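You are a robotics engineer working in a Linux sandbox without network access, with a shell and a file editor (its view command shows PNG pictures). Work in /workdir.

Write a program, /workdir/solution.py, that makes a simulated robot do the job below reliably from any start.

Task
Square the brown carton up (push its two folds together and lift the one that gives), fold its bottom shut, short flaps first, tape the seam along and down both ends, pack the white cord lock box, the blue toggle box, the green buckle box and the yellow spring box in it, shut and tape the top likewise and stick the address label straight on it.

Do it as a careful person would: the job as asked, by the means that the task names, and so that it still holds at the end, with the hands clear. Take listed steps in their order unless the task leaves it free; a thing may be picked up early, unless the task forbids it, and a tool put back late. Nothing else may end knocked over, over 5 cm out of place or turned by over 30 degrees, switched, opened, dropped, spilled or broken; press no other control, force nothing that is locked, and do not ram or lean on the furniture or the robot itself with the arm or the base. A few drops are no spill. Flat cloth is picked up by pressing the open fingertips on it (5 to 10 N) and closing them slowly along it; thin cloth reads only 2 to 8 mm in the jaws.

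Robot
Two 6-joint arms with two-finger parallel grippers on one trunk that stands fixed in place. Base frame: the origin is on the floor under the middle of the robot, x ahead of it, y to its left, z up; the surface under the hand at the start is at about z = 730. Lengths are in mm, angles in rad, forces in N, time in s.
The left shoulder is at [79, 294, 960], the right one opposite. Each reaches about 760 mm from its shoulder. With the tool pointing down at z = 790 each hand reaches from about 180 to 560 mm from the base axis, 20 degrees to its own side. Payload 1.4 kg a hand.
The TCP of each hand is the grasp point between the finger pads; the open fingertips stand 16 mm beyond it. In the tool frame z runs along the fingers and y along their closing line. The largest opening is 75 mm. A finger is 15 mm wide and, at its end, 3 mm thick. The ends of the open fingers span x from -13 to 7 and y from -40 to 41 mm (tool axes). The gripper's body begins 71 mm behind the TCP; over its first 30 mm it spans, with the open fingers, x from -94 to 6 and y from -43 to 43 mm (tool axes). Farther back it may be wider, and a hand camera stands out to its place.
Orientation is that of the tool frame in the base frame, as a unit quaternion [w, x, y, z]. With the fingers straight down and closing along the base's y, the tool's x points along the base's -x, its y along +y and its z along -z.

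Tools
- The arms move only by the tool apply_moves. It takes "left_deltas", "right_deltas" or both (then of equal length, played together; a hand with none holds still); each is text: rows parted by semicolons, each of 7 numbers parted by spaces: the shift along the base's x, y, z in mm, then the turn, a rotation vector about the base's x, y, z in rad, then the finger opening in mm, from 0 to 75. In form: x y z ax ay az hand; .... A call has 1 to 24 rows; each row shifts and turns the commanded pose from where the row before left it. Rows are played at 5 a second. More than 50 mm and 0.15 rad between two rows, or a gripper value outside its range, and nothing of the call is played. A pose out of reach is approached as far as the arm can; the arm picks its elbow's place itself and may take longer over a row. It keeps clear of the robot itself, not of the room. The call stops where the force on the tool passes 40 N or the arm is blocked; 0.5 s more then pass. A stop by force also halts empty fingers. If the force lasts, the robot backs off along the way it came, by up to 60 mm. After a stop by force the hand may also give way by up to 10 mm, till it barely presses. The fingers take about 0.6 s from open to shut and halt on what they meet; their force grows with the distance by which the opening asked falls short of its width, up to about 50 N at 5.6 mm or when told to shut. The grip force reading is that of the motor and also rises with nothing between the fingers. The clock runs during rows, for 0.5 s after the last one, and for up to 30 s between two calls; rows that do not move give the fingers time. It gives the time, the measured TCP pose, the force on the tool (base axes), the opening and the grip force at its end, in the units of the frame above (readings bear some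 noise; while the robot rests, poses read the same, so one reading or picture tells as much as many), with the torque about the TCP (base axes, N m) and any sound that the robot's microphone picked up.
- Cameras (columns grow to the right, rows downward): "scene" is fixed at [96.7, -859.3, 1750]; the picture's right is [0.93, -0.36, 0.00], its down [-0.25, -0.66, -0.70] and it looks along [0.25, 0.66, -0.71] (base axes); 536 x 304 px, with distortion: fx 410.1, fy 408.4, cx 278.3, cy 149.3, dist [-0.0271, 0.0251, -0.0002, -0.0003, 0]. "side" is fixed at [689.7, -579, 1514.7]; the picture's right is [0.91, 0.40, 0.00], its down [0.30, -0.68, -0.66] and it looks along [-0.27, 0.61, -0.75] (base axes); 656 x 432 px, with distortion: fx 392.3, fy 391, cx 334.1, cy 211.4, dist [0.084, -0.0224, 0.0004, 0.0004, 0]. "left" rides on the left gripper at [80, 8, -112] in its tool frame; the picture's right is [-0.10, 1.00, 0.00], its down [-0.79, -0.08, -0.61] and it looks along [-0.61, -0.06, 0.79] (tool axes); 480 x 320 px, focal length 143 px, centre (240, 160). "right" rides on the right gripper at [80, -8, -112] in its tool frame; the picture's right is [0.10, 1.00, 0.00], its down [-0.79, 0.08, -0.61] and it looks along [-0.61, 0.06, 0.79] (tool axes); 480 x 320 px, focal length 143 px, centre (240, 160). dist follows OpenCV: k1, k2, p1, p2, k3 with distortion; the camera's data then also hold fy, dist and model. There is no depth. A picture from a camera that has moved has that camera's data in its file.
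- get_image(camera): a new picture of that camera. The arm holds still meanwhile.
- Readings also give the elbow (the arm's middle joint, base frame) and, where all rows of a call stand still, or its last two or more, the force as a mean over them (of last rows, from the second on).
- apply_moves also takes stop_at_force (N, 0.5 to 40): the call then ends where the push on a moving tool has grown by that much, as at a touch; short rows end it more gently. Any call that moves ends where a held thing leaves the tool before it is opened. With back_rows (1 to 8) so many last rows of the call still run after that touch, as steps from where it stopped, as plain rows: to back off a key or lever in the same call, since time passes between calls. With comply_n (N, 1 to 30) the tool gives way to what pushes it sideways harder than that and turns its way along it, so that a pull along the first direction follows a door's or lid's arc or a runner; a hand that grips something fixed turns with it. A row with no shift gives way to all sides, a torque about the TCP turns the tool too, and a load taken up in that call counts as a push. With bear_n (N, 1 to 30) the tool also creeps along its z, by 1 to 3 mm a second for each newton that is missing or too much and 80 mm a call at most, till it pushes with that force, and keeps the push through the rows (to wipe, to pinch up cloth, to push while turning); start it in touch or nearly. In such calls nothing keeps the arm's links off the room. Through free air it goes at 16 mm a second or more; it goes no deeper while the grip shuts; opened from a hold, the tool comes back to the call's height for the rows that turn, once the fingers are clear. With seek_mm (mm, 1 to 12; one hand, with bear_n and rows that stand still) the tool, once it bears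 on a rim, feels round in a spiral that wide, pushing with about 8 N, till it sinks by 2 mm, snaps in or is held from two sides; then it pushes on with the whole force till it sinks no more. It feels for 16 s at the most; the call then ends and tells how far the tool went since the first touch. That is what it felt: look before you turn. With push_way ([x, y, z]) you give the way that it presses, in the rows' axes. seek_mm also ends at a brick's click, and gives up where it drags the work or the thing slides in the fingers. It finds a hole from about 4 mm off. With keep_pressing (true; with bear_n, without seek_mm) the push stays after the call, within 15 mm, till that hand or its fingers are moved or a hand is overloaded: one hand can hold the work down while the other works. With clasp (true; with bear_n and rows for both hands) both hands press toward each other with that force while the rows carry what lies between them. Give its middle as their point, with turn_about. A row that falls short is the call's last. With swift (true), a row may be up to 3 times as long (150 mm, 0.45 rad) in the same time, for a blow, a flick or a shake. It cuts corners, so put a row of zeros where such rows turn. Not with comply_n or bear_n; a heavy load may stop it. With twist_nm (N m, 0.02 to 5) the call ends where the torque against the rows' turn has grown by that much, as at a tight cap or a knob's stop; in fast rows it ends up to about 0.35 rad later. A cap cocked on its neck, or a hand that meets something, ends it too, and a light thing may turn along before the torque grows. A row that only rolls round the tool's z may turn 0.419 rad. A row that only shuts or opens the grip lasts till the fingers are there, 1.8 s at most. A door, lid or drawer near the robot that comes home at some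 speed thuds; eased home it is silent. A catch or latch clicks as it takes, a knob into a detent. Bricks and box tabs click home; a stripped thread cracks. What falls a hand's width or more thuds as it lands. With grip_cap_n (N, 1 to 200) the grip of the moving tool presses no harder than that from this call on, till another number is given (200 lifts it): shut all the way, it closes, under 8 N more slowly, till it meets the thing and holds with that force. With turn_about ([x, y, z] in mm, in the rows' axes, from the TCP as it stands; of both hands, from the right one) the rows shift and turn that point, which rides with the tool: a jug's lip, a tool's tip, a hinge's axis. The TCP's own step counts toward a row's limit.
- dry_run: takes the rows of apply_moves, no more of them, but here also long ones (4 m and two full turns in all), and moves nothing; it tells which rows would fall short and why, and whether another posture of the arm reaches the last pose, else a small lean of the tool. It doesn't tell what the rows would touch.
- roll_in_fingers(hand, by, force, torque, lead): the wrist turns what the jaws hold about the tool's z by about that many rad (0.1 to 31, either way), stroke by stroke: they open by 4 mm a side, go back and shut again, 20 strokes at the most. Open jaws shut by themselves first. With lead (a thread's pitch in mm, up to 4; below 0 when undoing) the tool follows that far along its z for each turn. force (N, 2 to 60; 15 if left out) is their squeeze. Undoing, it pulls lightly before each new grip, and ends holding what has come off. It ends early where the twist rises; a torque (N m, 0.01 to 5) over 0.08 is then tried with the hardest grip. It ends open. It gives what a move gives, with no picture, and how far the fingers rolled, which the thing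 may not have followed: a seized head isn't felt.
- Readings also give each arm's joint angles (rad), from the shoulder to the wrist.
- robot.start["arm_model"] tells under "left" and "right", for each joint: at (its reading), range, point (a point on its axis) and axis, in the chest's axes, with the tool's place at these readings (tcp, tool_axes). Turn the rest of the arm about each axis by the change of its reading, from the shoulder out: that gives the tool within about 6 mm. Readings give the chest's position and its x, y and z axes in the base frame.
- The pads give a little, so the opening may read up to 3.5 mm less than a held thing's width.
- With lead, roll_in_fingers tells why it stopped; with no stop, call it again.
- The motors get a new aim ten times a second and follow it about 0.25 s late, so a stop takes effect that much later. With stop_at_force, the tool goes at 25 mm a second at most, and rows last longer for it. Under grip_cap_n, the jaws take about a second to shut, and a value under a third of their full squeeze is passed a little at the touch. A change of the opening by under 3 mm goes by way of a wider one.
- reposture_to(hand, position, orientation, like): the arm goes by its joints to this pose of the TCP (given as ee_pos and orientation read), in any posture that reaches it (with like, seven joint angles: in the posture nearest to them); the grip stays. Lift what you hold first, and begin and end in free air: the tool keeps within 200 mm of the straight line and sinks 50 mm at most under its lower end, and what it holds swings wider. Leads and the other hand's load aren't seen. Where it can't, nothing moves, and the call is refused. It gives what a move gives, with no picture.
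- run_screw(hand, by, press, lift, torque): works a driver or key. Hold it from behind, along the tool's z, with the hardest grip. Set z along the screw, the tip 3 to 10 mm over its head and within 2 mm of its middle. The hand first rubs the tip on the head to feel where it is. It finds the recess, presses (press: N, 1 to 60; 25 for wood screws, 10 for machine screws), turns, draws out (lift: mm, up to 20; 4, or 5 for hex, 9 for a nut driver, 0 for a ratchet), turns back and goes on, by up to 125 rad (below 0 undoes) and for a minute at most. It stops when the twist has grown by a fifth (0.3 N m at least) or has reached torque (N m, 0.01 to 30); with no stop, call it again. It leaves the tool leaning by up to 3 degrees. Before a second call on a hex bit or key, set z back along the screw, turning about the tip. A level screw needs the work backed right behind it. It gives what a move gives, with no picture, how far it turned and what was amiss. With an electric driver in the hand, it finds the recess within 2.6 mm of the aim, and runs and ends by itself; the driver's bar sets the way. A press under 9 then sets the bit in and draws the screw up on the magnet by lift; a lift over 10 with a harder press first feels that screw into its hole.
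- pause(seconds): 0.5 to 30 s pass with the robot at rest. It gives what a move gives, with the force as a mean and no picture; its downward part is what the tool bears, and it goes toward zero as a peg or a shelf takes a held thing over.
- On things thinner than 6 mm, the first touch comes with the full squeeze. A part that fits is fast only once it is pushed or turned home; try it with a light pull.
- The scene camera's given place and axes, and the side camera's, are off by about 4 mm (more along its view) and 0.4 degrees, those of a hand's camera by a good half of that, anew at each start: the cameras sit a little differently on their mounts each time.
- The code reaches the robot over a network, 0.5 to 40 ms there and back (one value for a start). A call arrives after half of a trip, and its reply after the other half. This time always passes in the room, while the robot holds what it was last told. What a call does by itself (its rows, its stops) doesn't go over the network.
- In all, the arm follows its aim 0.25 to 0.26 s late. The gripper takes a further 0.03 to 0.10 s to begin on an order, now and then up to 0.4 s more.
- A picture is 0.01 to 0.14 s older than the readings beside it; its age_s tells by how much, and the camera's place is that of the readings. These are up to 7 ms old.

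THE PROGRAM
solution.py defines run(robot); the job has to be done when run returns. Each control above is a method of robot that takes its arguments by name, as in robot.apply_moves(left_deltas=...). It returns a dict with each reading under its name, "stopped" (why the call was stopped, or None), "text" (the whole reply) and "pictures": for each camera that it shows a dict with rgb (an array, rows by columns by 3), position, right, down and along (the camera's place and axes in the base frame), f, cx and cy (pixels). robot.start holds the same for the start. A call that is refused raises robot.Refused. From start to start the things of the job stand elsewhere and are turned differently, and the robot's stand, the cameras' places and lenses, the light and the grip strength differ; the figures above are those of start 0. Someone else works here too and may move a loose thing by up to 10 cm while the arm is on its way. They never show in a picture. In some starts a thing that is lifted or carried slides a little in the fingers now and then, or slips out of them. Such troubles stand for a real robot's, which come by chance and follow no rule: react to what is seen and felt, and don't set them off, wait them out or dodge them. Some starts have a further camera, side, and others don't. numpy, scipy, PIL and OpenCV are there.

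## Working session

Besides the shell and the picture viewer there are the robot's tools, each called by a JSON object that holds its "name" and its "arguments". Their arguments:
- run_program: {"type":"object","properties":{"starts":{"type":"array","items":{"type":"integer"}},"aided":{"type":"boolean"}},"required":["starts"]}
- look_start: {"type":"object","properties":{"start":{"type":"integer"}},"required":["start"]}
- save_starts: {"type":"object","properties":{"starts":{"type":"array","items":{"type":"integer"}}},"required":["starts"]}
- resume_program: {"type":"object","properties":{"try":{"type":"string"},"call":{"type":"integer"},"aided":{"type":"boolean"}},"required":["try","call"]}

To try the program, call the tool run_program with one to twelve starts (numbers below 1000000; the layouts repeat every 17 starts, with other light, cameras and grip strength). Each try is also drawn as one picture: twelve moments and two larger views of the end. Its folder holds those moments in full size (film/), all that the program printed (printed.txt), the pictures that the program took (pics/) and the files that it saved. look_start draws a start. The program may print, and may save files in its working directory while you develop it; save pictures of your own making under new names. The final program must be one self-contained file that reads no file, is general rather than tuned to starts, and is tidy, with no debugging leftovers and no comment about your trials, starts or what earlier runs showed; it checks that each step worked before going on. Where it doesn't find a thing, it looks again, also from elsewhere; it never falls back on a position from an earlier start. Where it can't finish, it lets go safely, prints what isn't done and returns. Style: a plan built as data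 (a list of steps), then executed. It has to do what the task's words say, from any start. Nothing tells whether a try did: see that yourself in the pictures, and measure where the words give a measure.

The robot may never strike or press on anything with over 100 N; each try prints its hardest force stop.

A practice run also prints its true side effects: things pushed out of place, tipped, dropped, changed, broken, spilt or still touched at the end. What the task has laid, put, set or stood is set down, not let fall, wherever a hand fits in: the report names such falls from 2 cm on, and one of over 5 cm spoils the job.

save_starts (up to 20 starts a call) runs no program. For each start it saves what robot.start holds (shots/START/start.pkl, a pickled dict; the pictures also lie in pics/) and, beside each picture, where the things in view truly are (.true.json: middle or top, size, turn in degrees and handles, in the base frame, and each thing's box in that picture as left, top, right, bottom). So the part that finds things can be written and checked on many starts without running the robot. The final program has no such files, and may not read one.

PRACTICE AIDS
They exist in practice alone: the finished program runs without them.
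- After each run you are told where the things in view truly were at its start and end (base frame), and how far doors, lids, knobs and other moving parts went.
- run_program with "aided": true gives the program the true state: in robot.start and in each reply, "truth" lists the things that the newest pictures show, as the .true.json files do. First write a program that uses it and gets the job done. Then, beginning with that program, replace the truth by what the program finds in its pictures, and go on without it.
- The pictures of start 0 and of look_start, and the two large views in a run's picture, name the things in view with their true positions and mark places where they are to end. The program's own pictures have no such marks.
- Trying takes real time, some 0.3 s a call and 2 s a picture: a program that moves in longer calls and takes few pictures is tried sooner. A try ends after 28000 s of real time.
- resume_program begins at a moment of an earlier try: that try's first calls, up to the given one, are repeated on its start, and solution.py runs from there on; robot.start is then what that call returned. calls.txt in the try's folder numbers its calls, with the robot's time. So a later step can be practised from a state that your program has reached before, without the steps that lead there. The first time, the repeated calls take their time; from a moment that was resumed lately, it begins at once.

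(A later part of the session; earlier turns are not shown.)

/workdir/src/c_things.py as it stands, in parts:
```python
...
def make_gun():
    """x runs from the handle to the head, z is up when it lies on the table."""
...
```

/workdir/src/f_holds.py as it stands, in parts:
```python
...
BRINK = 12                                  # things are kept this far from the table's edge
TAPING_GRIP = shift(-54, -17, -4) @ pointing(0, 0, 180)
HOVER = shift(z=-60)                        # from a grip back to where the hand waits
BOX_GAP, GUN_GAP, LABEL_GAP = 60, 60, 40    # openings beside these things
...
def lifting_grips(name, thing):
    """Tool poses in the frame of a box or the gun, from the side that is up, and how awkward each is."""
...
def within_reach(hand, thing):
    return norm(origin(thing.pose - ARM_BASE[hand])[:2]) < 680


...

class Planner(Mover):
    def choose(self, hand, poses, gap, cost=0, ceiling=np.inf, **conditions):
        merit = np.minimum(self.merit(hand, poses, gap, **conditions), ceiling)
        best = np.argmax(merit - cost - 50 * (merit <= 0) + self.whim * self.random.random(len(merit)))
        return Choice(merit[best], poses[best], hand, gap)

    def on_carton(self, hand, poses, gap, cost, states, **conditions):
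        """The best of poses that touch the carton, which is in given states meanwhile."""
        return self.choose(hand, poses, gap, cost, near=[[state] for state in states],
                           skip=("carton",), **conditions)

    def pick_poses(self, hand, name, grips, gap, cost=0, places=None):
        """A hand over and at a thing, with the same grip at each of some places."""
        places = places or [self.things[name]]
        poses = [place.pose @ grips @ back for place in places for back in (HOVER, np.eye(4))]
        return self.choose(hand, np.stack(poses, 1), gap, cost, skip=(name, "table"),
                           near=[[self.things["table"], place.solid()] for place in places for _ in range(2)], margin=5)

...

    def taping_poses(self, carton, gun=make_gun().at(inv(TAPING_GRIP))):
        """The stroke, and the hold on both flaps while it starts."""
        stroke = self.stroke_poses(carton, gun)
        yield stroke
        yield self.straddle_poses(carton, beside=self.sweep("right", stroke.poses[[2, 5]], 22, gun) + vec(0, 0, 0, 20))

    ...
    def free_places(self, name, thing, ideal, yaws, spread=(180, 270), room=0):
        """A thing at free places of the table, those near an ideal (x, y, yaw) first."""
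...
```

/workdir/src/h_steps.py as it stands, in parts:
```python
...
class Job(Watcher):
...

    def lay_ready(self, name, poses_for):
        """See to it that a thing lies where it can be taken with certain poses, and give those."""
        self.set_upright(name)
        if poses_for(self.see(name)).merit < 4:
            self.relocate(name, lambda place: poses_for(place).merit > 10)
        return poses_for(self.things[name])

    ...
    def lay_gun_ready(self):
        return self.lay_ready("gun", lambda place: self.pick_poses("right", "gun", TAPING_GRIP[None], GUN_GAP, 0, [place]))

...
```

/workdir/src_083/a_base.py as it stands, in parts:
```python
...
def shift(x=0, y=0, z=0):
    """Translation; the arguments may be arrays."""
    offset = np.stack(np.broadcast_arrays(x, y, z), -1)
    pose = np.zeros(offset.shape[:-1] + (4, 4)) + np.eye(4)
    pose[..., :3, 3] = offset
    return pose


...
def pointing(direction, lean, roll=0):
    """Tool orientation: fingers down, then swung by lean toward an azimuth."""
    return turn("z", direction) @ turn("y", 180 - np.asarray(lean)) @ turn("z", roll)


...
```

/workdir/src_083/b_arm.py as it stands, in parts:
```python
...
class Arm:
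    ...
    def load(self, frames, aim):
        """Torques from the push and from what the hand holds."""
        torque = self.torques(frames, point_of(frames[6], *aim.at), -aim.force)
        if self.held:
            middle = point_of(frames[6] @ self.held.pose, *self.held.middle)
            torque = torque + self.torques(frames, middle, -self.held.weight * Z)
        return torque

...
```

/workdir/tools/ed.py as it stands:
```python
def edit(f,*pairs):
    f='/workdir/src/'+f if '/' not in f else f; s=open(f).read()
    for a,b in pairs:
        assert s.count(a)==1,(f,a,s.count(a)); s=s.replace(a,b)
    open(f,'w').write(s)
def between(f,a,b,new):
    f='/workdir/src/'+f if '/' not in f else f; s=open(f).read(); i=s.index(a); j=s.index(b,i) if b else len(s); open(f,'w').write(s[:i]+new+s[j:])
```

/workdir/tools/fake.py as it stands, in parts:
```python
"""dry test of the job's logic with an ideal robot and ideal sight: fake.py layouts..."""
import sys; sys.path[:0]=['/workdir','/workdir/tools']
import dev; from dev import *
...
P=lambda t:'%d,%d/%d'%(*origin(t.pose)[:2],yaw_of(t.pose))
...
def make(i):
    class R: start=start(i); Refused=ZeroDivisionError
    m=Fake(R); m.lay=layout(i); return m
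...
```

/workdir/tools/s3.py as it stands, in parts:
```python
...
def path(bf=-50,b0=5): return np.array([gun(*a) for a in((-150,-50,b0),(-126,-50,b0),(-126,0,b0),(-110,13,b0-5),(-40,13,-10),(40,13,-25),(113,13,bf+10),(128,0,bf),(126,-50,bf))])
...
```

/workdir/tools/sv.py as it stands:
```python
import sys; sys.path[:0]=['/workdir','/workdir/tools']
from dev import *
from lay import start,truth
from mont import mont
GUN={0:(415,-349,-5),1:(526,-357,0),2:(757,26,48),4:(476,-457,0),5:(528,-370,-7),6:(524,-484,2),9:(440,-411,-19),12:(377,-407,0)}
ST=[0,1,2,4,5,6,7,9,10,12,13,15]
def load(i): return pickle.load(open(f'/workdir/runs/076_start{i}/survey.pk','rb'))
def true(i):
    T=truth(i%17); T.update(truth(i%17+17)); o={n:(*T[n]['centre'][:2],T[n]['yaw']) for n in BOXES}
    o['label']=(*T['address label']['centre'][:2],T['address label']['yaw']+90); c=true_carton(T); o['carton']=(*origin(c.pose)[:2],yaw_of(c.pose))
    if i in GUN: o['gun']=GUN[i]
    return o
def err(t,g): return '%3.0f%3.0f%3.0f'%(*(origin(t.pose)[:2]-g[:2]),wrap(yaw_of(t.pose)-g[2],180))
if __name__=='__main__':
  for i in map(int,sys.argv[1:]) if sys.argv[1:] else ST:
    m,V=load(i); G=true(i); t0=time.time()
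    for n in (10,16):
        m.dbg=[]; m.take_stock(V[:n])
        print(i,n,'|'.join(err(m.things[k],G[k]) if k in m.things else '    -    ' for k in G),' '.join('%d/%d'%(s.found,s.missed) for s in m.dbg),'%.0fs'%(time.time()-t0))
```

```bash
cd /workdir; sed -n 330,710p src/h_steps.py; cat src/i_plan.py
```

```text
        inward = (origin(ARM_BASE[hand]) - origin(thing.pose))[:2]
        home = azimuth(inward * (norm(inward) - 400))
        ways = [sliding_way(thing, thing.at(moved(thing.pose, length * heading(home + aside))))
                for length in (130, 90, 50) for aside in (0, 20, -20, 40, -40, 60, -60)]

        def hold(way):
            if name != "gun":
                behind = -0.4 * unit(origin(inv(thing.pose) @ way[-1].pose))
                return self.drag_poses(hand, name, way, BOX_HALF * (thing.pose[2, :3] + behind))
            pinch = self.drag_poses(hand, name, way, HANDLE_END, [yaw_of(thing.pose)], [0], gap)
            if pinch.merit > 0 and not thing.askew():
                return pinch
            return self.drag_poses(hand, name, way, ROLL + vec(ROLL_RADIUS, ROLL_RADIUS, 24) * thing.pose[2, :3])

        way = max(ways, key=lambda way: min(8, hold(way).merit, *(self.footing(moment, (name,)) for moment in way[1:])))
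        self.drag(name, way, [hold(way)])
        self.see(name)

    def clasp(self, name, way, choices):
        """Carry the carton between the two hands."""
        carton, poses = way[0], dict(zip(HANDS, self.approach(name, *choices)))
        squeeze = 5 + 1.3 * carton.weight
        paths = {}
        for hand in HANDS:
            bearing = [0] + [carton.weight / 2] * (len(way) - 3) + [0, 0]
            paths[hand] = [Aim(pose, 0, lift * Z - squeeze * wall[:3, 0])
                           for pose, wall, lift in zip(poses[hand][1:], clasped_walls(hand, way), bearing)]
        self.move({hand: [Aim(poses[hand][1])] + paths[hand][:2] for hand in HANDS}, SLOW)
        self.move({hand: paths[hand][2:-2] for hand in HANDS}, 12)
        self.things["carton"] = way[-1].tidied()
        self.move({hand: [*paths[hand][-2:], Aim(poses[hand][-2]), Aim(poses[hand][-1])] for hand in HANDS}, SLOW)

    # -- Squaring up ---------------------------------------------------------

    def diagonal(self, carton, angle):
        """The direction from the right fold to the left one."""
        return bed_of(carton)[:3, :3] @ unit(-origin(right_fold(angle)))

    def open_carton(self):
        """Push the two folds together and lift the right one."""
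        carton = self.see("carton")
        angles = [angle for angle, _ in OPENING]
        left, right = self.approach("carton", self.stop_poses(carton, angles), self.lift_poses(carton))
        carton = self.things["carton"]
        pushes = [push * self.diagonal(carton, angle) for angle, push in OPENING]
        paths = {"left": [Aim(pose, 0, -0.8 * push * vec(1, 1, 0) - 6 * Z) for pose, push in zip(left[1:], pushes)],
                 "right": [Aim(pose, 0, push + min(angle / 6, 3) * Z)
                           for pose, push, angle in zip(right[2:], pushes, angles)]}
        self.set_stop(left, [Aim(pose) for pose in right[:2]])
        for k in range(len(OPENING)):
            self.move({hand: paths[hand][k:k + 1] for hand in HANDS}, SLOW, dwell=2)
            self.peek("opening")
            gave = self.lag("right") @ carton.pose[:3, 0] < 22
            if not gave:
                break
        self.wait(6)
        self.move({"left": [Aim(left[k + 1], 0, -3 * Z)],
                   "right": [Aim(pose) for pose in right[k + 2:-5 if gave else 1:-1]]}, SLOW)
        self.things["carton"] = carton.opened(25 if gave else 2)
        along = carton.pose[:3, 0]
        self.nudge({"left": 10 * along + 15 * Z, "right": -25 * along}, SLOW)
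        self.nudge({"left": 30 * Z, "right": 50 * Z})

    def set_stop(self, poses, right):
        """Stand the left fingers on the table, while the right hand goes through some aims."""
        self.move({"left": [Aim(poses[0]), Aim(moved(poses[1], 20 * Z))], "right": right[:1]}, SLOW, dwell=1)
        self.settle("left")
        self.move({"left": [Aim(poses[1]), Aim(poses[1], 0, -6 * Z)], "right": right[1:]}, SLOW, dwell=1)

    def overbend_carton(self):
        """Take the risen fold well past square, so that it springs back to square."""
        carton = self.see("carton")
        angles = np.linspace(carton.skew + 90, OVERBEND[0], 6)
        left, right = self.approach("carton", self.stop_poses(carton, angles), self.hook_poses(carton, angles))
        along = carton.pose[:3, 0]
        self.set_stop(left, [Aim(pose, OPEN) for pose in right[:2]])
        self.move({"left": [Aim(pose, 0, -3 * along - 5 * Z) for pose in left[1:]],
                   "right": [Aim(pose, OPEN, 2 * along) for pose in right[2:-len(OVERBEND)]]}, SLOW)
        self.peek("hooked")
        bearing = [Aim(pose, OPEN, -4 * Z, vec(0, OPEN / 2, TIP)) for pose in right[-len(OVERBEND):]]
        self.move({"right": bearing[:1], "left": [Aim(left[-1])]}, SLOW)
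        self.nudge({"left": 25 * along + 15 * Z}, SLOW)
        self.things["carton"] = carton.opened(OVERBEND[0])
        self.park("left")
        self.peek("left off")
        self.move({"right": bearing[1:]}, SLOW)
        self.wait(3)
        self.peek("over")
        self.move({"right": [Aim(aim.pose, OPEN) for aim in bearing[-2::-1]]}, SLOW)
        self.nudge({"right": 60 * Z})
        self.things["carton"] = carton.opened(90)

    # -- Folding -------------------------------------------------------------

    def spread_long_flaps(self):
        """Bend the long flaps a little outward. If one leans in, the short flaps catch on it."""
        carton = self.things["carton"]
        options = {sides: list(self.spread_poses(carton, sides)) for sides in ((FAR, NEAR), (NEAR, FAR))}
        sides = max(options, key=lambda sides: min(choice.merit for choice in options[sides]))
        poses = dict(zip(HANDS, self.approach("carton", *options[sides])))
        self.move({hand: [Aim(pose, 0, push * carton.wall(side)[:3, 0]) for pose, push in zip(poses[hand], (0, 0, 1, 7))]
                   for hand, side in zip(HANDS, sides)}, 6)
        self.wait(4)
        self.peek("spread")
        self.move({hand: [Aim(pose) for pose in poses[hand][-2::-1]] for hand in HANDS}, SLOW)

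    def fold_short_flaps(self, packed):
        flaps = self.see("carton").flaps[0]
        if max(flaps[NEAR], flaps[FAR]) > (0 if self.whim else 3.5):
            with contextlib.suppress(NoRoom):
                self.spread_long_flaps()
        carton = self.things["carton"]
        most = {"left": 180, "right": ON_STACK if packed else 180}
        choices = [self.short_flap_poses(hand, carton, most[hand]) for hand in HANDS]
        paths = {}
        poses = dict(zip(HANDS, self.approach("carton", *choices)))
        for hand in HANDS:
            angles = np.minimum(SHORT_FOLD, most[hand])
            pushes = np.where(angles < SHORT_FOLD, 8, np.where(angles > 0, SHORT_PUSH, 1))
            paths[hand] = [Aim(pose, 0, -push * carton.flap(OWN_END[hand], angle)[:3, 0])
                           for pose, angle, push in zip(poses[hand], angles, pushes)][1:]
        self.move(paths, 10)
        self.wait(CREASE_TIME)
        self.peek("short held")
        self.move({hand: [Aim(pose) for pose in poses[hand][-2:1:-1]] for hand in HANDS}, 10)
        self.things["carton"] = carton.folded({0: 92, 2: 58 if packed else 92})

    def fold_long_flap(self, side, packed):
        carton = self.see("carton")
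        hand, push, hold = self.long_flap_poses(carton, side, packed)
        helper, (push, hold) = OTHER[hand], self.approach("carton", push, hold)
        down, backing = (-15 * Z, 0.4) if packed else (np.zeros(3), 1)
        self.move({hand: [Aim(push[1])], helper: [Aim(hold[1]), Aim(hold[1], 0, down)]}, SLOW)

        def round_crease(pose):
            x, _, z = point_of(inv(carton.flap(side, 0)) @ pose @ inv(AT_TIP)).T
            return np.arctan2(-x, z)

        def bear(angle, slope):
            k, share = divmod(np.interp(angle, LONG_FOLD, np.linspace(0, len(push) - 1.001, len(push))), 1)
            force = long_push(carton, side, slope, strength)
            self.move({hand: [Aim(blend(*push[int(k):][:2], share), 0, force)],
                       helper: [Aim(hold[1], 0, down - backing * force * vec(1, 1, 0))]}, SLOW, dwell=1)
            pose = moved(self.arms[hand].pose(), self.lag(helper) * vec(1, 1, 0))
            return np.interp(round_crease(pose), round_crease(push), LONG_FOLD)

        carton = self.things["carton"]
        angle = max(carton.flaps[0, side], 0)
        strength = LONG_PUSH if angle < 8 else 3        # a crease that has been bent gives easily at first
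        for _ in range(12):
            before, angle = angle, bear(angle + 18, angle + 20)
            stuck = strength > LONG_PUSH + 4 and angle < before + 2
            strength = np.clip(strength + (before + 16 - angle) / 8, LONG_PUSH - 2, LONG_PUSH + 7)
            self.peek("fold %.0f %.1f" % (angle, strength))
            if angle > 80 or stuck:
                break
        strength += 1
        if angle < 65 or bear(90, 90) < 78:
            self.peek("failed")
            raise Trouble("the long flap does not fold")
        self.wait(CREASE_TIME)
        self.peek("long held")
        self.move({helper: [Aim(hold[1]), Aim(hold[0])]}, SLOW)
        self.move({hand: [Aim(pose) for pose in push[:-6:-1]]}, SLOW)
        self.things["carton"] = carton.folded({0: 90, 2: 90, side: 53})

    # -- Taping --------------------------------------------------------------

    def lay_gun_ready(self):
        return self.lay_ready("gun", lambda place: self.pick_poses("right", "gun", TAPING_GRIP[None], GUN_GAP, 0, [place]))

    def roll(self, place, push=(0, 0), off=(0, 0, 0)):
        """The aim that puts the roller at a place of the stroke, or a little off it, pushing along the seam and up."""
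        carton, gun = self.things["carton"], self.arms["right"].held
        return Aim(gun_on(carton, *np.add(STROKE[place], off)) @ inv(gun.pose), 0,
                   push[0] * carton.pose[:3, 0] + push[1] * Z, point_of(gun.pose, *ROLLER))

    def roll_on(self, start, *stages):
        """Run the roller over a face from a start in free air, again if no tape is heard to unwind. Gives the trim."""
        for _ in range(3):
            self.move({"right": [self.roll(*start)]}, 6, dwell=1)
            self.see_held("right")
            self.move({"right": [self.roll(*start)]}, 6, dwell=1)
            self.settle("right")
            self.move({"right": [self.roll(stages[0][0])]}, 6)
            trim = self.steer("right", [self.roll(*stage) for stage in stages])
            if all("rip" in sound for sound in self.sounds[-2:]):
                return trim
            away = -unit(self.arms["right"].aim.force)
            for distance in (3, 14):
                self.nudge({"right": distance * away}, 6)
        raise Trouble("the tape does not stick")

    def tape(self):
        """Lay a strip up the right end and along the seam, and cut it on the far edge."""
        right, roll = self.arms["right"], self.roll
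        carton = self.see("carton")
        self.pick("gun", self.lay_gun_ready())
        above, on = self.approach("carton", *self.taping_poses(carton, right.held))[1]
        carton = self.things["carton"]
        hold = -(HOLD_PUSH + 5 * (not carton.taped[0].any())) * Z - 2 * carton.pose[:3, 0]
        self.move({"left": [Aim(moved(on, 30 * Z), OPEN), Aim(moved(on, 15 * Z), OPEN, -10 * Z), Aim(on, OPEN, hold)]},
                  SLOW, dwell=2)
        if self.lag("left")[2] < -8:
            raise Trouble("the flaps are not held down")
        self.roll_on(("before",), ("start", (4.8, 0)), ("rise", (4.8, 0), (0, -22, 0)), ("rise", (4.5, 0)))
        self.move({"right": [roll("rise", off=(-3, 0, 0)), roll("rise", off=(-5, 20, 0)), roll("on", off=(-16, 9, 0))]}, 6)
        trim = self.roll_on(("on", (0, 0), (0, 8, 0)), ("on", (0, -3)), ("on", (0, -6.5)),
                            ("tacked", (0, -6.5), (-35, 0, 0)), ("tacked", (0, -6.5)))
        self.peek("tacked")
        self.move({"left": [Aim(on, OPEN), Aim(above, OPEN)]}, SLOW)
        self.park("left")
        self.steer("right", [roll("off", (0, -6.5), (-45 * k, 0, 3 * k)) for k in (2, 1, 0)], trim)
        self.move({"right": [roll("off", (1, -1), (12, 0, -10)), roll("cut", (0, -1), (0, 12, 0)), roll("cut", (0, -2))]}, 6)
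        self.peek("cut")
        self.move({"right": [roll("cut"), roll("cut", off=(10, 70, 10))]}, SLOW)
        self.things["carton"] = carton.shut()
        self.put("right", right.held.rest)
        if self.tape_shows():
            self.things["carton"].taped[0, OWN_END["right"]] = True

    # -- Packing -------------------------------------------------------------

    def next_box(self, carton):
        """The first box that can be laid ready for packing, and the poses for that."""
        for name in sorted(set(BOXES) & set(self.things), key=BOXES.index):
            with contextlib.suppress(NoRoom):
                return name, self.lay_ready(name, functools.partial(self.packing_poses, carton, len(self.packed), name))
        raise NoRoom("no box can be taken")

    def pack(self):
        name, choice = self.next_box(self.see("carton"))
        self.pick(name, choice)
        arm = self.arms["left"]
        way = choice.poses[2:] @ arm.held.pose
        self.travel("left", choice.poses[2])
        self.see_held("left")
        distance, angle = apart(way[0] @ inv(arm.held.pose), choice.poses[2])
        if distance > 14 or angle > 12:
            raise Trouble(f"the {name} has slid in the fingers")
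        way, = self.approach("carton", choice._replace(poses=way @ inv(arm.held.pose)))
        self.move({"left": [Aim(pose) for pose in way]}, 10, dwell=1)
        self.peek("in")
        if norm(self.lag("left")) > 14:
            self.move({"left": [Aim(pose) for pose in way[::-1]]}, 10)
            raise Trouble(f"the {name} does not go in")
        box, arm.held = arm.held.at(moved(way[-1] @ arm.held.pose, -8 * Z), shaken=True), None
        self.grip("left", BOX_GAP)
        self.packed.append(name)
        self.move({"left": [Aim(pose, BOX_GAP) for pose in way[-2::-1]]})
        sighting = self.track(name, box, self.views_of(box))
        self.peek("packed", name, sighting, self.views_of(box))
        if sighting.missed > 3 * sighting.found + 20:
            self.things[self.packed.pop()] = levelled(box)
            raise Trouble(f"the {name} is not to be seen in the carton")
        carton = self.things["carton"]
        carton.weight = CARTON_WEIGHT + BOX_WEIGHT * len(self.packed)
        carton.middle = np.mean(SLOTS[:len(self.packed)], 0)[0] * X

    # -- The label -----------------------------------------------------------

    def take_label(self, hold):
        hand, arm = hold.hand, self.arms[hold.hand]
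        poses, = self.approach("label", hold._replace(gap=LABEL_GAP))
        self.move({hand: [Aim(poses[0], LABEL_GAP), Aim(blend(*poses[:2], 0.6), LABEL_GAP)]}, SLOW)
        self.move({hand: [Aim(poses[1], LABEL_GAP)]}, 3, dwell=1)
        self.settle(hand)
        self.grip(hand, 0)
        label = self.things.pop("label")
        drooping = label.pose @ shift(-LABEL_THIRD) @ turn("y", tilt_of(poses[1]) - 72) @ shift(LABEL_THIRD)
        arm.held = label.at(inv(poses[1]) @ drooping, name="label", rest=drooping)
        self.move({hand: [Aim(poses[2])]}, 5)

    def lay_label(self, hand, poses, goal):
        """Lower the label on the carton, again if it does not lie as it should. Gives the poses as corrected."""
        label = make_laid_label(moved(goal, -2.5 * Z), 26)
        for _ in range(3):
            self.move({hand: [Aim(poses[1]), Aim(poses[1], 0, -1.5 * Z)]}, 6)
            sighting = self.track("stuck label", label, self.views_of(label))
            self.peek("laid", "label", sighting, self.views_of(label))
            if clear(sighting) and not self.lies_well(sighting.thing, 3.5, 39):
                poses = label.pose @ inv(sighting.thing.pose) @ poses
            elif sighting.missed < 2 * sighting.found + 6:
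                return poses
            self.move({hand: [Aim(moved(self.arms[hand].aim.pose, 20 * Z)), Aim(poses[0])]}, SLOW)
        raise Trouble("the label does not lie straight")

    def dab(self, hand, poses):
        """Press with the fingertips at one pose after the other, and go on pressing at the last."""
        rising = []
        for pose in poses:
            down = [Aim(moved(pose, 25 * Z)), Aim(pose)]
            self.move({hand: [*rising, *down, Aim(pose, 0, -LABEL_PUSH * Z)]}, SLOW, dwell=3)
            rising = down[::-1]

    def lift_off(self, hand):
        self.nudge({hand: 0 * Z}, SLOW)
        self.nudge({hand: 45 * Z}, SLOW)

    def stick_label(self):
        """One hand lays the label on, and lets go of it while the other presses it down."""
        carton = self.see("carton")
        if "stuck label" in self.things:
            raise Trouble("the label is lost")
        if "label" in self.things:
            self.see("label")
            if self.label_poses(carton)[0].merit < 4:
                with contextlib.suppress(NoRoom):
                    self.make_room(LOOSE, [], self.labelling_poses(carton))
            self.label_hold = self.label_poses(carton), carton.pose
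            self.take_label(self.label_hold[0][0])
        (hold, press, goal), planned = self.label_hold
        hand, helper = hold.hand, press.hand
        poses, = self.approach("carton", hold._replace(poses=carton.pose @ inv(planned) @ hold.poses[3:]))
        goal, pressing = self.things["carton"].pose @ goal, self.things["carton"].pose @ inv(planned) @ press.poses
        _, on, off = self.lay_label(hand, poses, goal)
        self.travel(helper, pressing[0], 0)
        self.things["stuck label"], self.arms[hand].held = make_laid_label(moved(goal, -2.5 * Z)), None
        try:
            self.dab(helper, pressing[1:])
        finally:
            self.move({hand: [Aim(moved(on, 6 * Z), 12)]}, dwell=3)
            self.move({hand: [Aim(off, 12)]}, 4)
        self.lift_off(helper)
        self.park(helper)
        self.park(hand)

    def smooth_label(self):
        """Press on each third of the label."""
        carton, label = self.see("carton"), self.see("stuck label")
        middle = origin(inv(carton.pose) @ label.pose)[:2]
        choice = max((self.press_poses(hand, carton, [middle], repeats=LABEL_THIRD * vec(-1, 0, 1)) for hand in HANDS),
                     key=operator.attrgetter("merit"))
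        self.dab(choice.hand, self.approach("carton", choice)[0][1:])
        self.lift_off(choice.hand)

    def return_gun(self):
        """Lay the gun where it was found, or as near to that as can be."""
        home = self.gun_home.pose
        self.set_upright("gun")

        def at_home(place):
            return np.less(apart(place.pose, home), (40, 22)).all()

        for suitable in (at_home, bool) * (not at_home(self.things["gun"])):
            with contextlib.suppress(NoRoom):
                self.relocate("gun", suitable, (*origin(home)[:2], yaw_of(home)))
                break

    # -- Checks --------------------------------------------------------------

    def is_open(self, angle):
        return self.see("carton").skew + 90 > angle

    def stands(self, *ends):
        return self.see("carton").upper_end() in ends

    def is_folded(self, *sides):
        return self.see("carton").flaps[0, sides].min() > FOLDED

    def has_strips(self, count):
        return self.things["carton"].taped[0].sum() >= count

    def is_turned(self):
        return self.see("carton").taped[0, OWN_END["left"]]

    def is_packed(self, count):
        return len(self.packed) >= count

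    def is_labelled(self):
        return "stuck label" in self.things and bool(self.see("stuck label"))

    def label_is_straight(self):
        self.see("carton")
        return self.lies_well(self.see("stuck label"), 6, 42)

    def lies_well(self, label, askew, aside):
        place = inv(self.things["carton"].pose) @ label.pose
        return abs(wrap(yaw_of(place), 180)) < askew and (abs(origin(place)[:2]) < (45, aside)).all()


# ---------------------------------------------------------------------------
# The plan
# ---------------------------------------------------------------------------

# A step brings the carton to its station, does its action and makes its check.
# If that goes wrong, it is tried again with other poses.
Step = collections.namedtuple("Step", "what station action check", defaults=(None,))
call = operator.methodcaller
TRIES = 6


def shutting(end, station, packed):
    """The steps that fold an end of the carton shut and tape it."""
    return [
        Step(f"fold the short {end} flaps", station, call("fold_short_flaps", packed), call("is_folded", *SHORT_SIDES)),
        Step(f"fold the far {end} flap", station, call("fold_long_flap", FAR, packed), call("is_folded", FAR)),
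        Step(f"fold the near {end} flap", station, call("fold_long_flap", NEAR, False), call("is_folded", NEAR)),
        Step("lay the tape gun ready", ASIDE, call("lay_gun_ready")),
        Step(f"tape the {end} from one end", TAPING, call("tape"), call("has_strips", 1)),
        Step("turn the carton round", HALF_TURNED, call("move_carton", TURNED), call("is_turned")),
        Step(f"tape the {end} from the other end", TAPING, call("tape"), call("has_strips", 2)),
    ]


PLAN = [
    Step("find the things", None, call("get_ready")),
    Step("open the flat carton", SQUARING, call("open_carton"), call("is_open", 12)),
    Step("square the carton up", None, call("overbend_carton"), call("is_open", 82)),
    Step("stand the carton bottom up", None, call("tumble", FOLDING, "bottom"), call("stands", "bottom")),
    *shutting("bottom", FOLDING, packed=False),
    Step("lay the carton on its side", TUMBLING, call("tumble", TUMBLING, "top"), call("stands", None, "top")),
    Step("stand the carton top up", None, call("tumble", FILLING, "top"), call("stands", "top")),
    *[Step(f"pack box {count} of 4", FILLING, call("pack"), call("is_packed", count)) for count in (1, 2, 3, 4)],
    *shutting("top", CLOSING, packed=True),
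    Step("stick the address label on", LABELLING, call("stick_label"), call("is_labelled")),
    Step("press the address label down", None, call("smooth_label")),
    Step("put the tape gun back", None, call("return_gun")),
    Step("take the hands away and see the label lie straight", None, call("stand_clear"), call("label_is_straight")),
]


def perform(job, step):
    """Do a step of the plan. Tells whether it worked."""
    job.begin_step()
    for tries in range(TRIES):
        try:
            job.set_down()
            if tries and step.check and step.check(job):
                return True
            if step.station and not any(arm.held for arm in job.arms.values()):
                job.place_carton(step.station)
            step.action(job)
            if not step.check or step.check(job):
                return True
            raise Trouble("not yet as it should be")
        except Exception as trouble:
            print(f"{step.what}: {trouble}")
            job.think_again(trouble)
                job.recover()
    return False


def run(robot):
    job = Job(robot)
    for number, step in enumerate(PLAN):
        if not perform(job, step):
                job.set_down(SMALL_THINGS)
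            print("Not done:", "; ".join(later.what for later in PLAN[number:]))
            return
    print("The carton is packed, taped and labelled.")
```

```bash
cd /workdir; cat > /tmp/e.py <<'EOF'
import sys; sys.path.insert(0,'/workdir/tools')
from ed import *
edit('f_holds.py',
 ("TAPING_GRIP = shift(-54, -17, -4) @ pointing(0, 0, 180)\n",
  "TAPING_GRIPS = shift(-54, -17, -4) @ pointing(0, vec(0, 30), 180)    # the leaning one reaches farther\n"),
 ('''    def taping_poses(self, carton, gun=make_gun().at(inv(TAPING_GRIP))):
        """The stroke, and the hold on both flaps while it starts."""
''','''    def taping_poses(self, carton):
        """The stroke, and the hold on both flaps while it starts."""
        gun = self.arms["right"].held or make_gun().at(inv(self.taping_grip))
'''),
 ('''class Planner(Mover):
''','''class Planner(Mover):
    taping_grip = TAPING_GRIPS[0]

'''))
edit('h_steps.py',
 ('''        return self.lay_ready("gun", lambda place: self.pick_poses("right", "gun", TAPING_GRIP[None], GUN_GAP, 0, [place]))
''','''        def poses_for(place):
            return self.pick_poses("right", "gun", self.taping_grip[None], GUN_GAP, 0, [place])

        with contextlib.suppress(NoRoom):
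            return self.lay_ready("gun", poses_for)
        self.taping_grip = TAPING_GRIPS[1]
        return self.lay_ready("gun", poses_for)
'''),
 ("self.taping_poses(carton, right.held)","self.taping_poses(carton)"))
EOF
python /tmp/e.py; cat tools/fake.py | head -120; ls -la /tmp/f2_*.pk
```

```text
"""dry test of the job's logic with an ideal robot and ideal sight: fake.py layouts..."""
import sys; sys.path[:0]=['/workdir','/workdir/tools']
import dev; from dev import *
from lay import start,truth
from sv import true,load,ST
def send(m,commands,**o):
    for h,rows in commands.items():
        a=m.arms[h]; a.command=rows[-1][0]; a.reading=a.settings(a.aim)[0]; g=rows[-1].gap
        m.reply[h+'_finger_gap']=g or getattr(m,'width',30)*(not m.reply[h+'_finger_gap']<15)
    m.sounds=["rip"]*2; m.rows=getattr(m,'rows',0)+len(rows)+2.5
GUNS={3:(480,-380,0),8:(420,-380,0),11:(470,-340,0),14:(570,-340,0),16:(470,-370,0),15:(150,-560,-45)}
def layout(i):
    f='/tmp/lay%d.pk'%i
    if not os.path.exists(f):
        if i in ST: m,V=load(i); m.take_stock(V[:10]); m.take_stock(V)
        else:
            class R: start=start(i)
            m=Watcher(R); V=m.first_look(); m.take_stock(V)
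        G=true(i); G.setdefault('gun',GUNS.get(i))
        for n,t in SMALL_THINGS.items():
            if n not in m.things: print('guess',i,n); g=G[n]; m.record(n,t.at(spot(g[0],g[1],t.pose[2,3],g[2] if n in('gun','label') else wrap(g[2],180))))
        pickle.dump({n:t.pose for n,t in m.things.items()},open(f,'wb'))
    return pickle.load(open(f,'rb'))
P=lambda t:'%d,%d/%d'%(*origin(t.pose)[:2],yaw_of(t.pose))
class Fake(Job):
    send=send; track=lambda *a:Sighting(None,0,0,9); anchor=wait=peek=see_held=has_moved=views_of=lambda *a:0; tape_shows=lambda m:True
    def see(m,n): return m.things[n]
    confirm=see
    def survey(m):
        K={**SMALL_THINGS,'carton':make_flat_carton(),'table':make_table(),'stand':make_stand()}
        for n,p in m.lay.items():
            if n in K: m.record(n,K[n].at(p))
    def put(m,h,pose):
        t=m.arms[h].held
        if pose is not t.rest: print(' %s>%s'%(t.name[:3],P(t.at(pose))),end='')
        super().put(h,pose)
    def pick(m,n,c): m.width=HANDLING[n].sizes[abs(c.poses[1][:3,1]@m.things[n].pose[:3,:3]).argmax()]; super().pick(n,c)
    def drag(m,n,way,c): print(' drag-%s>%s'%(n[:3],P(way[-1])),end=''); super().drag(n,way,c)
    def clasp(m,n,way,c): print(' >%s'%P(way[-1]),end=''); super().clasp(n,way,c)
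    def reach(m,*c):
        if min(x.merit for x in c)<3: print(' (merit %.0f)'%min(x.merit for x in c),end='')
        super().reach(*c)
def make(i):
    class R: start=start(i); Refused=ZeroDivisionError
    m=Fake(R); m.lay=layout(i); return m
if __name__=="__main__":
    S.TRIES=2
    for a in sys.argv[1:]:
        i,k0=(list(map(int,a.split(":")))+[0])[:2]
        m=make(i); t0=time.time(); print('LAYOUT',i,end=':')
        if k0: r=m.robot; m=pickle.load(open("/tmp/f%d_%d.pk"%(i,k0),"rb")); m.robot=r
        for k in range(k0,len(PLAN)):
            t1=time.time(); print('' if k%5 else ' [%d]'%k,end=''); r=m.robot; m.robot=None; m.views={}; pickle.dump(m,open('/tmp/f%d_%d.pk'%(i,k),'wb')); m.robot=r
            if not perform(m,PLAN[k]): print('FAILED',k); break
            if time.time()-t1>10: print(' {%d: %.0fs}'%(k,time.time()-t1),end='')
        print(' cpu %.0f sim %.0f'%(time.time()-t0,getattr(m,'rows',0)/5),flush=True)
-rw-r--r-- 1 agent agent  8502 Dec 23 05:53 /tmp/f2_0.pk
-rw-r--r-- 1 agent agent 41942 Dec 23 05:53 /tmp/f2_1.pk
-rw-r--r-- 1 agent agent 42161 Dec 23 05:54 /tmp/f2_2.pk
-rw-r--r-- 1 agent agent 42157 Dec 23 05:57 /tmp/f2_3.pk
-rw-r--r-- 1 agent agent 42191 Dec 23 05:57 /tmp/f2_4.pk
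-rw-r--r-- 1 agent agent 42192 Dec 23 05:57 /tmp/f2_5.pk
-rw-r--r-- 1 agent agent 42192 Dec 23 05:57 /tmp/f2_6.pk
-rw-r--r-- 1 agent agent 42191 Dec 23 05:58 /tmp/f2_7.pk
```

```bash
cd /workdir; export OMP_NUM_THREADS=1; (timeout 900 python -u tools/fake.py 2 > /tmp/fake2.txt 2>&1 &) ; for i in 0 1 3 4 5 6 7 8 9 10; do timeout 200 python -u tools/fake.py $i 2>&1 | cut -c1-700; done; cat /tmp/fake2.txt
```

```text
LAYOUT 0: [0] whi>380,420/0 gre>320,330/25 drag-car>390,-44/90 >370,35/100 [5] gun>390,-389/75 >430,-59/123 >460,0/45 >440,-45/-44 [10] >425,-19/89 >425,-20/90 >405,60/100 [15] yel>380,329/0 [20] >430,-59/124 >490,0/40 >470,-45/-52 >430,60/79 [25] gun>421,-348/-5 cpu 31 sim 1070
LAYOUT 1: [0] drag-car>420,-90/90 >430,80/100 [5] gun>420,-390/75 >460,-60/116 >460,0/44 >469,-44/-52 [10] >425,-20/90 >455,-20/90 >435,60/100 whi>440,330/0 blu>440,330/0 [15] drag-yel>421,454/4 yel>409,419/0 [20] >460,-60/116 >490,0/44 >469,-44/-52 >460,60/79 [25] gun>533,-358/0 cpu 37 sim 1122
LAYOUT 3: [0] drag-car>420,-135/90 >400,35/100 [5] gun>390,-390/75 >430,-59/123 >460,0/45 >440,-45/-44 [10] >425,-19/89 >425,-20/90 >375,15/100 [15] yel>380,375/0 [20] >430,-59/124 >459,-44/52 >440,-45/-38 >430,59/69 [25] gun>405,-441/-9 cpu 33 sim 1028
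LAYOUT 4: [0] drag-car>420,-135/90 >400,35/100 [5] gun>420,-435/75 >430,-59/124 >460,0/45 >439,-44/-44 [10] >425,-19/89 >425,-20/90 >375,60/90 whi>440,330/25 blu>440,330/0 [15] drag-gre>558,102/7 drag-gre>519,71/7 yel>380,330/50 {15: 11s} drag-gre>516,121/7 drag-gre>497,249/7 gre>380,330/0 [20] >430,-60/124 >490,0/40 >470,-45/-52 >430,60/79 [25] gun>484,-459/0 cpu 41 sim 1156
LAYOUT 5: [0] drag-car>390,-90/100 >430,-100/85 [5] gun>419,-435/75 >459,-60/116 >460,0/45 >469,-44/-52 [10] >424,-19/90 >455,-20/90 >435,15/100 [15] drag-gre>524,241/33 gre>410,375/0 yel>410,330/0 [20] >460,-59/116 >460,0/45 >469,-44/-52 >460,60/79 [25] gun>534,-372/-7 cpu 42 sim 1093
LAYOUT 6: [0] drag-car>420,-134/89 >400,35/100 [5] gun>420,-435/75 >430,-59/124 >460,0/44 >439,-44/-44 [10] >425,-19/89 >425,-20/90 >405,60/100 whi>440,285/0 blu>380,375/0 [15] yel>440,375/0 [20] >430,-59/116 >460,0/45 >439,0/-44 >429,60/89 [25] gun>529,-486/2 cpu 30 sim 1095
LAYOUT 7: [0] drag-car>420,-90/90 >400,35/99 [5] gun>390,-390/75 >430,-60/124 >430,-45/40 >439,-45/-52 [10] >424,-20/90 >425,-20/90 >405,60/100 drag-whi>483,254/30 whi>320,240/25 [15] drag-gre>588,164/61 (merit 1) gre>290,285/-49 [20] >430,-59/124 >490,0/40 >470,-45/-52 [25] gun>486,-483/-8 cpu 36 sim 1066
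LAYOUT 8: [0] drag-car>390,-89/80 >369,34/100 [5] gun>360,-389/75 >429,-60/124 >460,-45/45 >470,-45/-52 [10] >425,-20/90 >425,25/90 >405,60/100 [15] gre>380,374/0 (merit 1) yel>320,240/75 [20] >430,-14/132 >459,-45/52 >470,-45/-44 {22: 17s} [25] gun>483,-436/1 cpu 50 sim 1050
LAYOUT 9: [0] drag-car>420,-135/80 >400,-9/100 [5] gun>390,-390/75 >430,-59/124 >459,0/45 >439,-44/-44 [10] >425,-19/89 >425,-20/90 >375,15/100 blu>320,330/25 [15] [20] >430,-59/124 >459,-44/52 >470,-45/-52 >430,60/79 [25] gun>436,-411/-18 cpu 34 sim 1028
LAYOUT 10: [0] drag-car>449,-135/90 >490,-100/85 {3: 16s} >464,-9/100 {4: 14s} [5] >490,-100/70 {5: 16s} gun>450,-434/75 >488,-59/124 >520,-45/45 >491,-44/-52 [10] >485,-20/89 whi>590,240/0 >515,70/90 whi>590,375/50 >465,105/90 {12: 30s} >465,105/100 whi>470,375/0 [15] drag-gre>695,228/-97 drag-gre>645,234/-97 (merit 2) gre>469,420/-74 yel>470,375/0 [20] >483,-59/116 >520,0/52 >530,0/-38 >520,60/69 (merit 1) {24: 25s} [25] gun>563,-418/-3 cpu 138 sim 1223
LAYOUT 2: [0] drag-car>472,67/119 (merit 3) >454,114/100stand the carton bottom up: not yet as it should be
 >417,187/100 {3: 57s} >454,149/100 [5] drag-gun>638,-28/47lay the tape gun ready: no place for the gun
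 >440,240/105lay the tape gun ready: no place for the gun
FAILED 7
 cpu 81 sim 254
```

```bash
cd /workdir; export OMP_NUM_THREADS=1; (for i in 11 12 13 14 15 16; do timeout 280 python -u tools/fake.py $i 2>&1 | cut -c1-900; done > /tmp/rest.txt &) ; cat > /tmp/g4.py <<'EOF'
import sys; sys.path[:0]=['/workdir','/workdir/tools']
from fake import *
m=pickle.load(open('/tmp/f2_7.pk','rb')); m.robot=make(2).robot
print({n:P(t) for n,t in m.things.items()})
try: m.lay_gun_ready()
except Exception as e: print(e)
g=m.things['gun']; print(P(g))
grips,cost=lifting_grips('gun',g)
print('lift',m.pick_poses('right','gun',grips,60).merit)
for lean in (0,15,22,30,38):
  G=shift(-54,-17,-4)@pointing(0,lean,180)
  print(lean,'here',m.pick_poses('right','gun',G[None],60,0,[g]).merit)
  out=[]
  for p in m.free_places('gun',g,(390,-480,75),75+np.arange(-180,180,20),(420,540),10):
    if within_reach('right',p):
      a=m.pick_poses('right','gun',G[None],60,0,[p]).merit
      if a>0: out.append((round(a),round(m.pick_poses('right','gun',grips,60,cost,[g,p]).merit),P(p)))
  print(sorted(out)[::-1][:8])
EOF
python /tmp/g4.py
```

```text
{'carton': '454,149/100', 'table': '560,385/44', 'room': '560,385/44', 'stand': '496,604/46', 'white cord lock box': '168,462/48', 'blue toggle box': '65,511/39', 'green buckle box': '407,482/51', 'yellow spring box': '273,649/17', 'gun': '755,26/47', 'label': '707,202/39', 'feeder': '707,202/39'}
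 drag-gun>638,-28/47no place for the gun
638,-28/47
lift 28.7794285484988
0 here -183.33814112344396
[]
15 here -180.64110771657693
[(1, 7, '604,-115/75')]
22 here -180.70213224104498
[(6, 7, '604,-115/75'), (2, 16, '589,-100/75')]
30 here -181.98947075922828
[(8, 7, '604,-115/75'), (4, 16, '589,-100/75')]
38 here -184.74562910345608
[(9, 7, '604,-115/75'), (4, 16, '589,-100/75')]
```

```bash
cd /workdir; export OMP_NUM_THREADS=1; cat > /tmp/e.py <<'EOF'
import sys; sys.path.insert(0,'/workdir/tools')
from ed import *
edit('h_steps.py',
 ("def lay_ready(self, name, poses_for):","def lay_ready(self, name, poses_for, least=10):"),
 ("poses_for(place).merit > 10)","poses_for(place).merit > least)"),
 ('''        self.taping_grip = TAPING_GRIPS[1]
        return self.lay_ready("gun", poses_for)
''','''        self.taping_grip = TAPING_GRIPS[1]
        return self.lay_ready("gun", poses_for, 5)
'''))
EOF
python /tmp/e.py; timeout 500 python -u tools/fake.py 2:7 2>&1 | cut -c1-1500; cat /tmp/rest.txt
```

```text
LAYOUT 2: drag-gun>638,-28/47 gun>604,-115/75 >418,138/132 >519,134/88 >489,135/45 >439,135/-52 {9: 48s} [10] >418,138/131 >485,159/100 >455,160/100 >465,150/100 whi>410,330/25 blu>440,375/0 [15] [20] >433,123/132 gun>660,-165/55 >459,179/44 >470,89/-44 {22: 12s} gun>604,-115/75 [25] gun>665,-18/47 cpu 116 sim 1172
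LAYOUT 11: [0] drag-car>420,-90/90 >400,35/100 [5] gun>390,-480/55 >430,-59/124 {8: 13s} >460,0/44 >439,-44/-44 [10] >425,-19/89 >425,-20/90 >405,60/100 whi>530,330/0 blu>530,375/0 [15] [20] >430,-59/116 >460,0/52 >440,44/-38 {22: 18s} >430,60/79 {24: 10s} [25] gun>576,-364/0 cpu 82 sim 1113
LAYOUT 12: [0] gre>470,375/0 drag-car>390,-90/80 >370,34/100 [5] gun>359,-390/75 >430,-60/124 >460,0/44 >439,-44/-44 [10] >425,-19/89 >425,-20/90 >405,60/100 blu>320,330/25 [15] yel>440,375/0 [20] >430,-14/124 >460,-45/52 >470,-45/-52 >430,59/79 [25] gun>375,-406/-19 cpu 54 sim 1072
```

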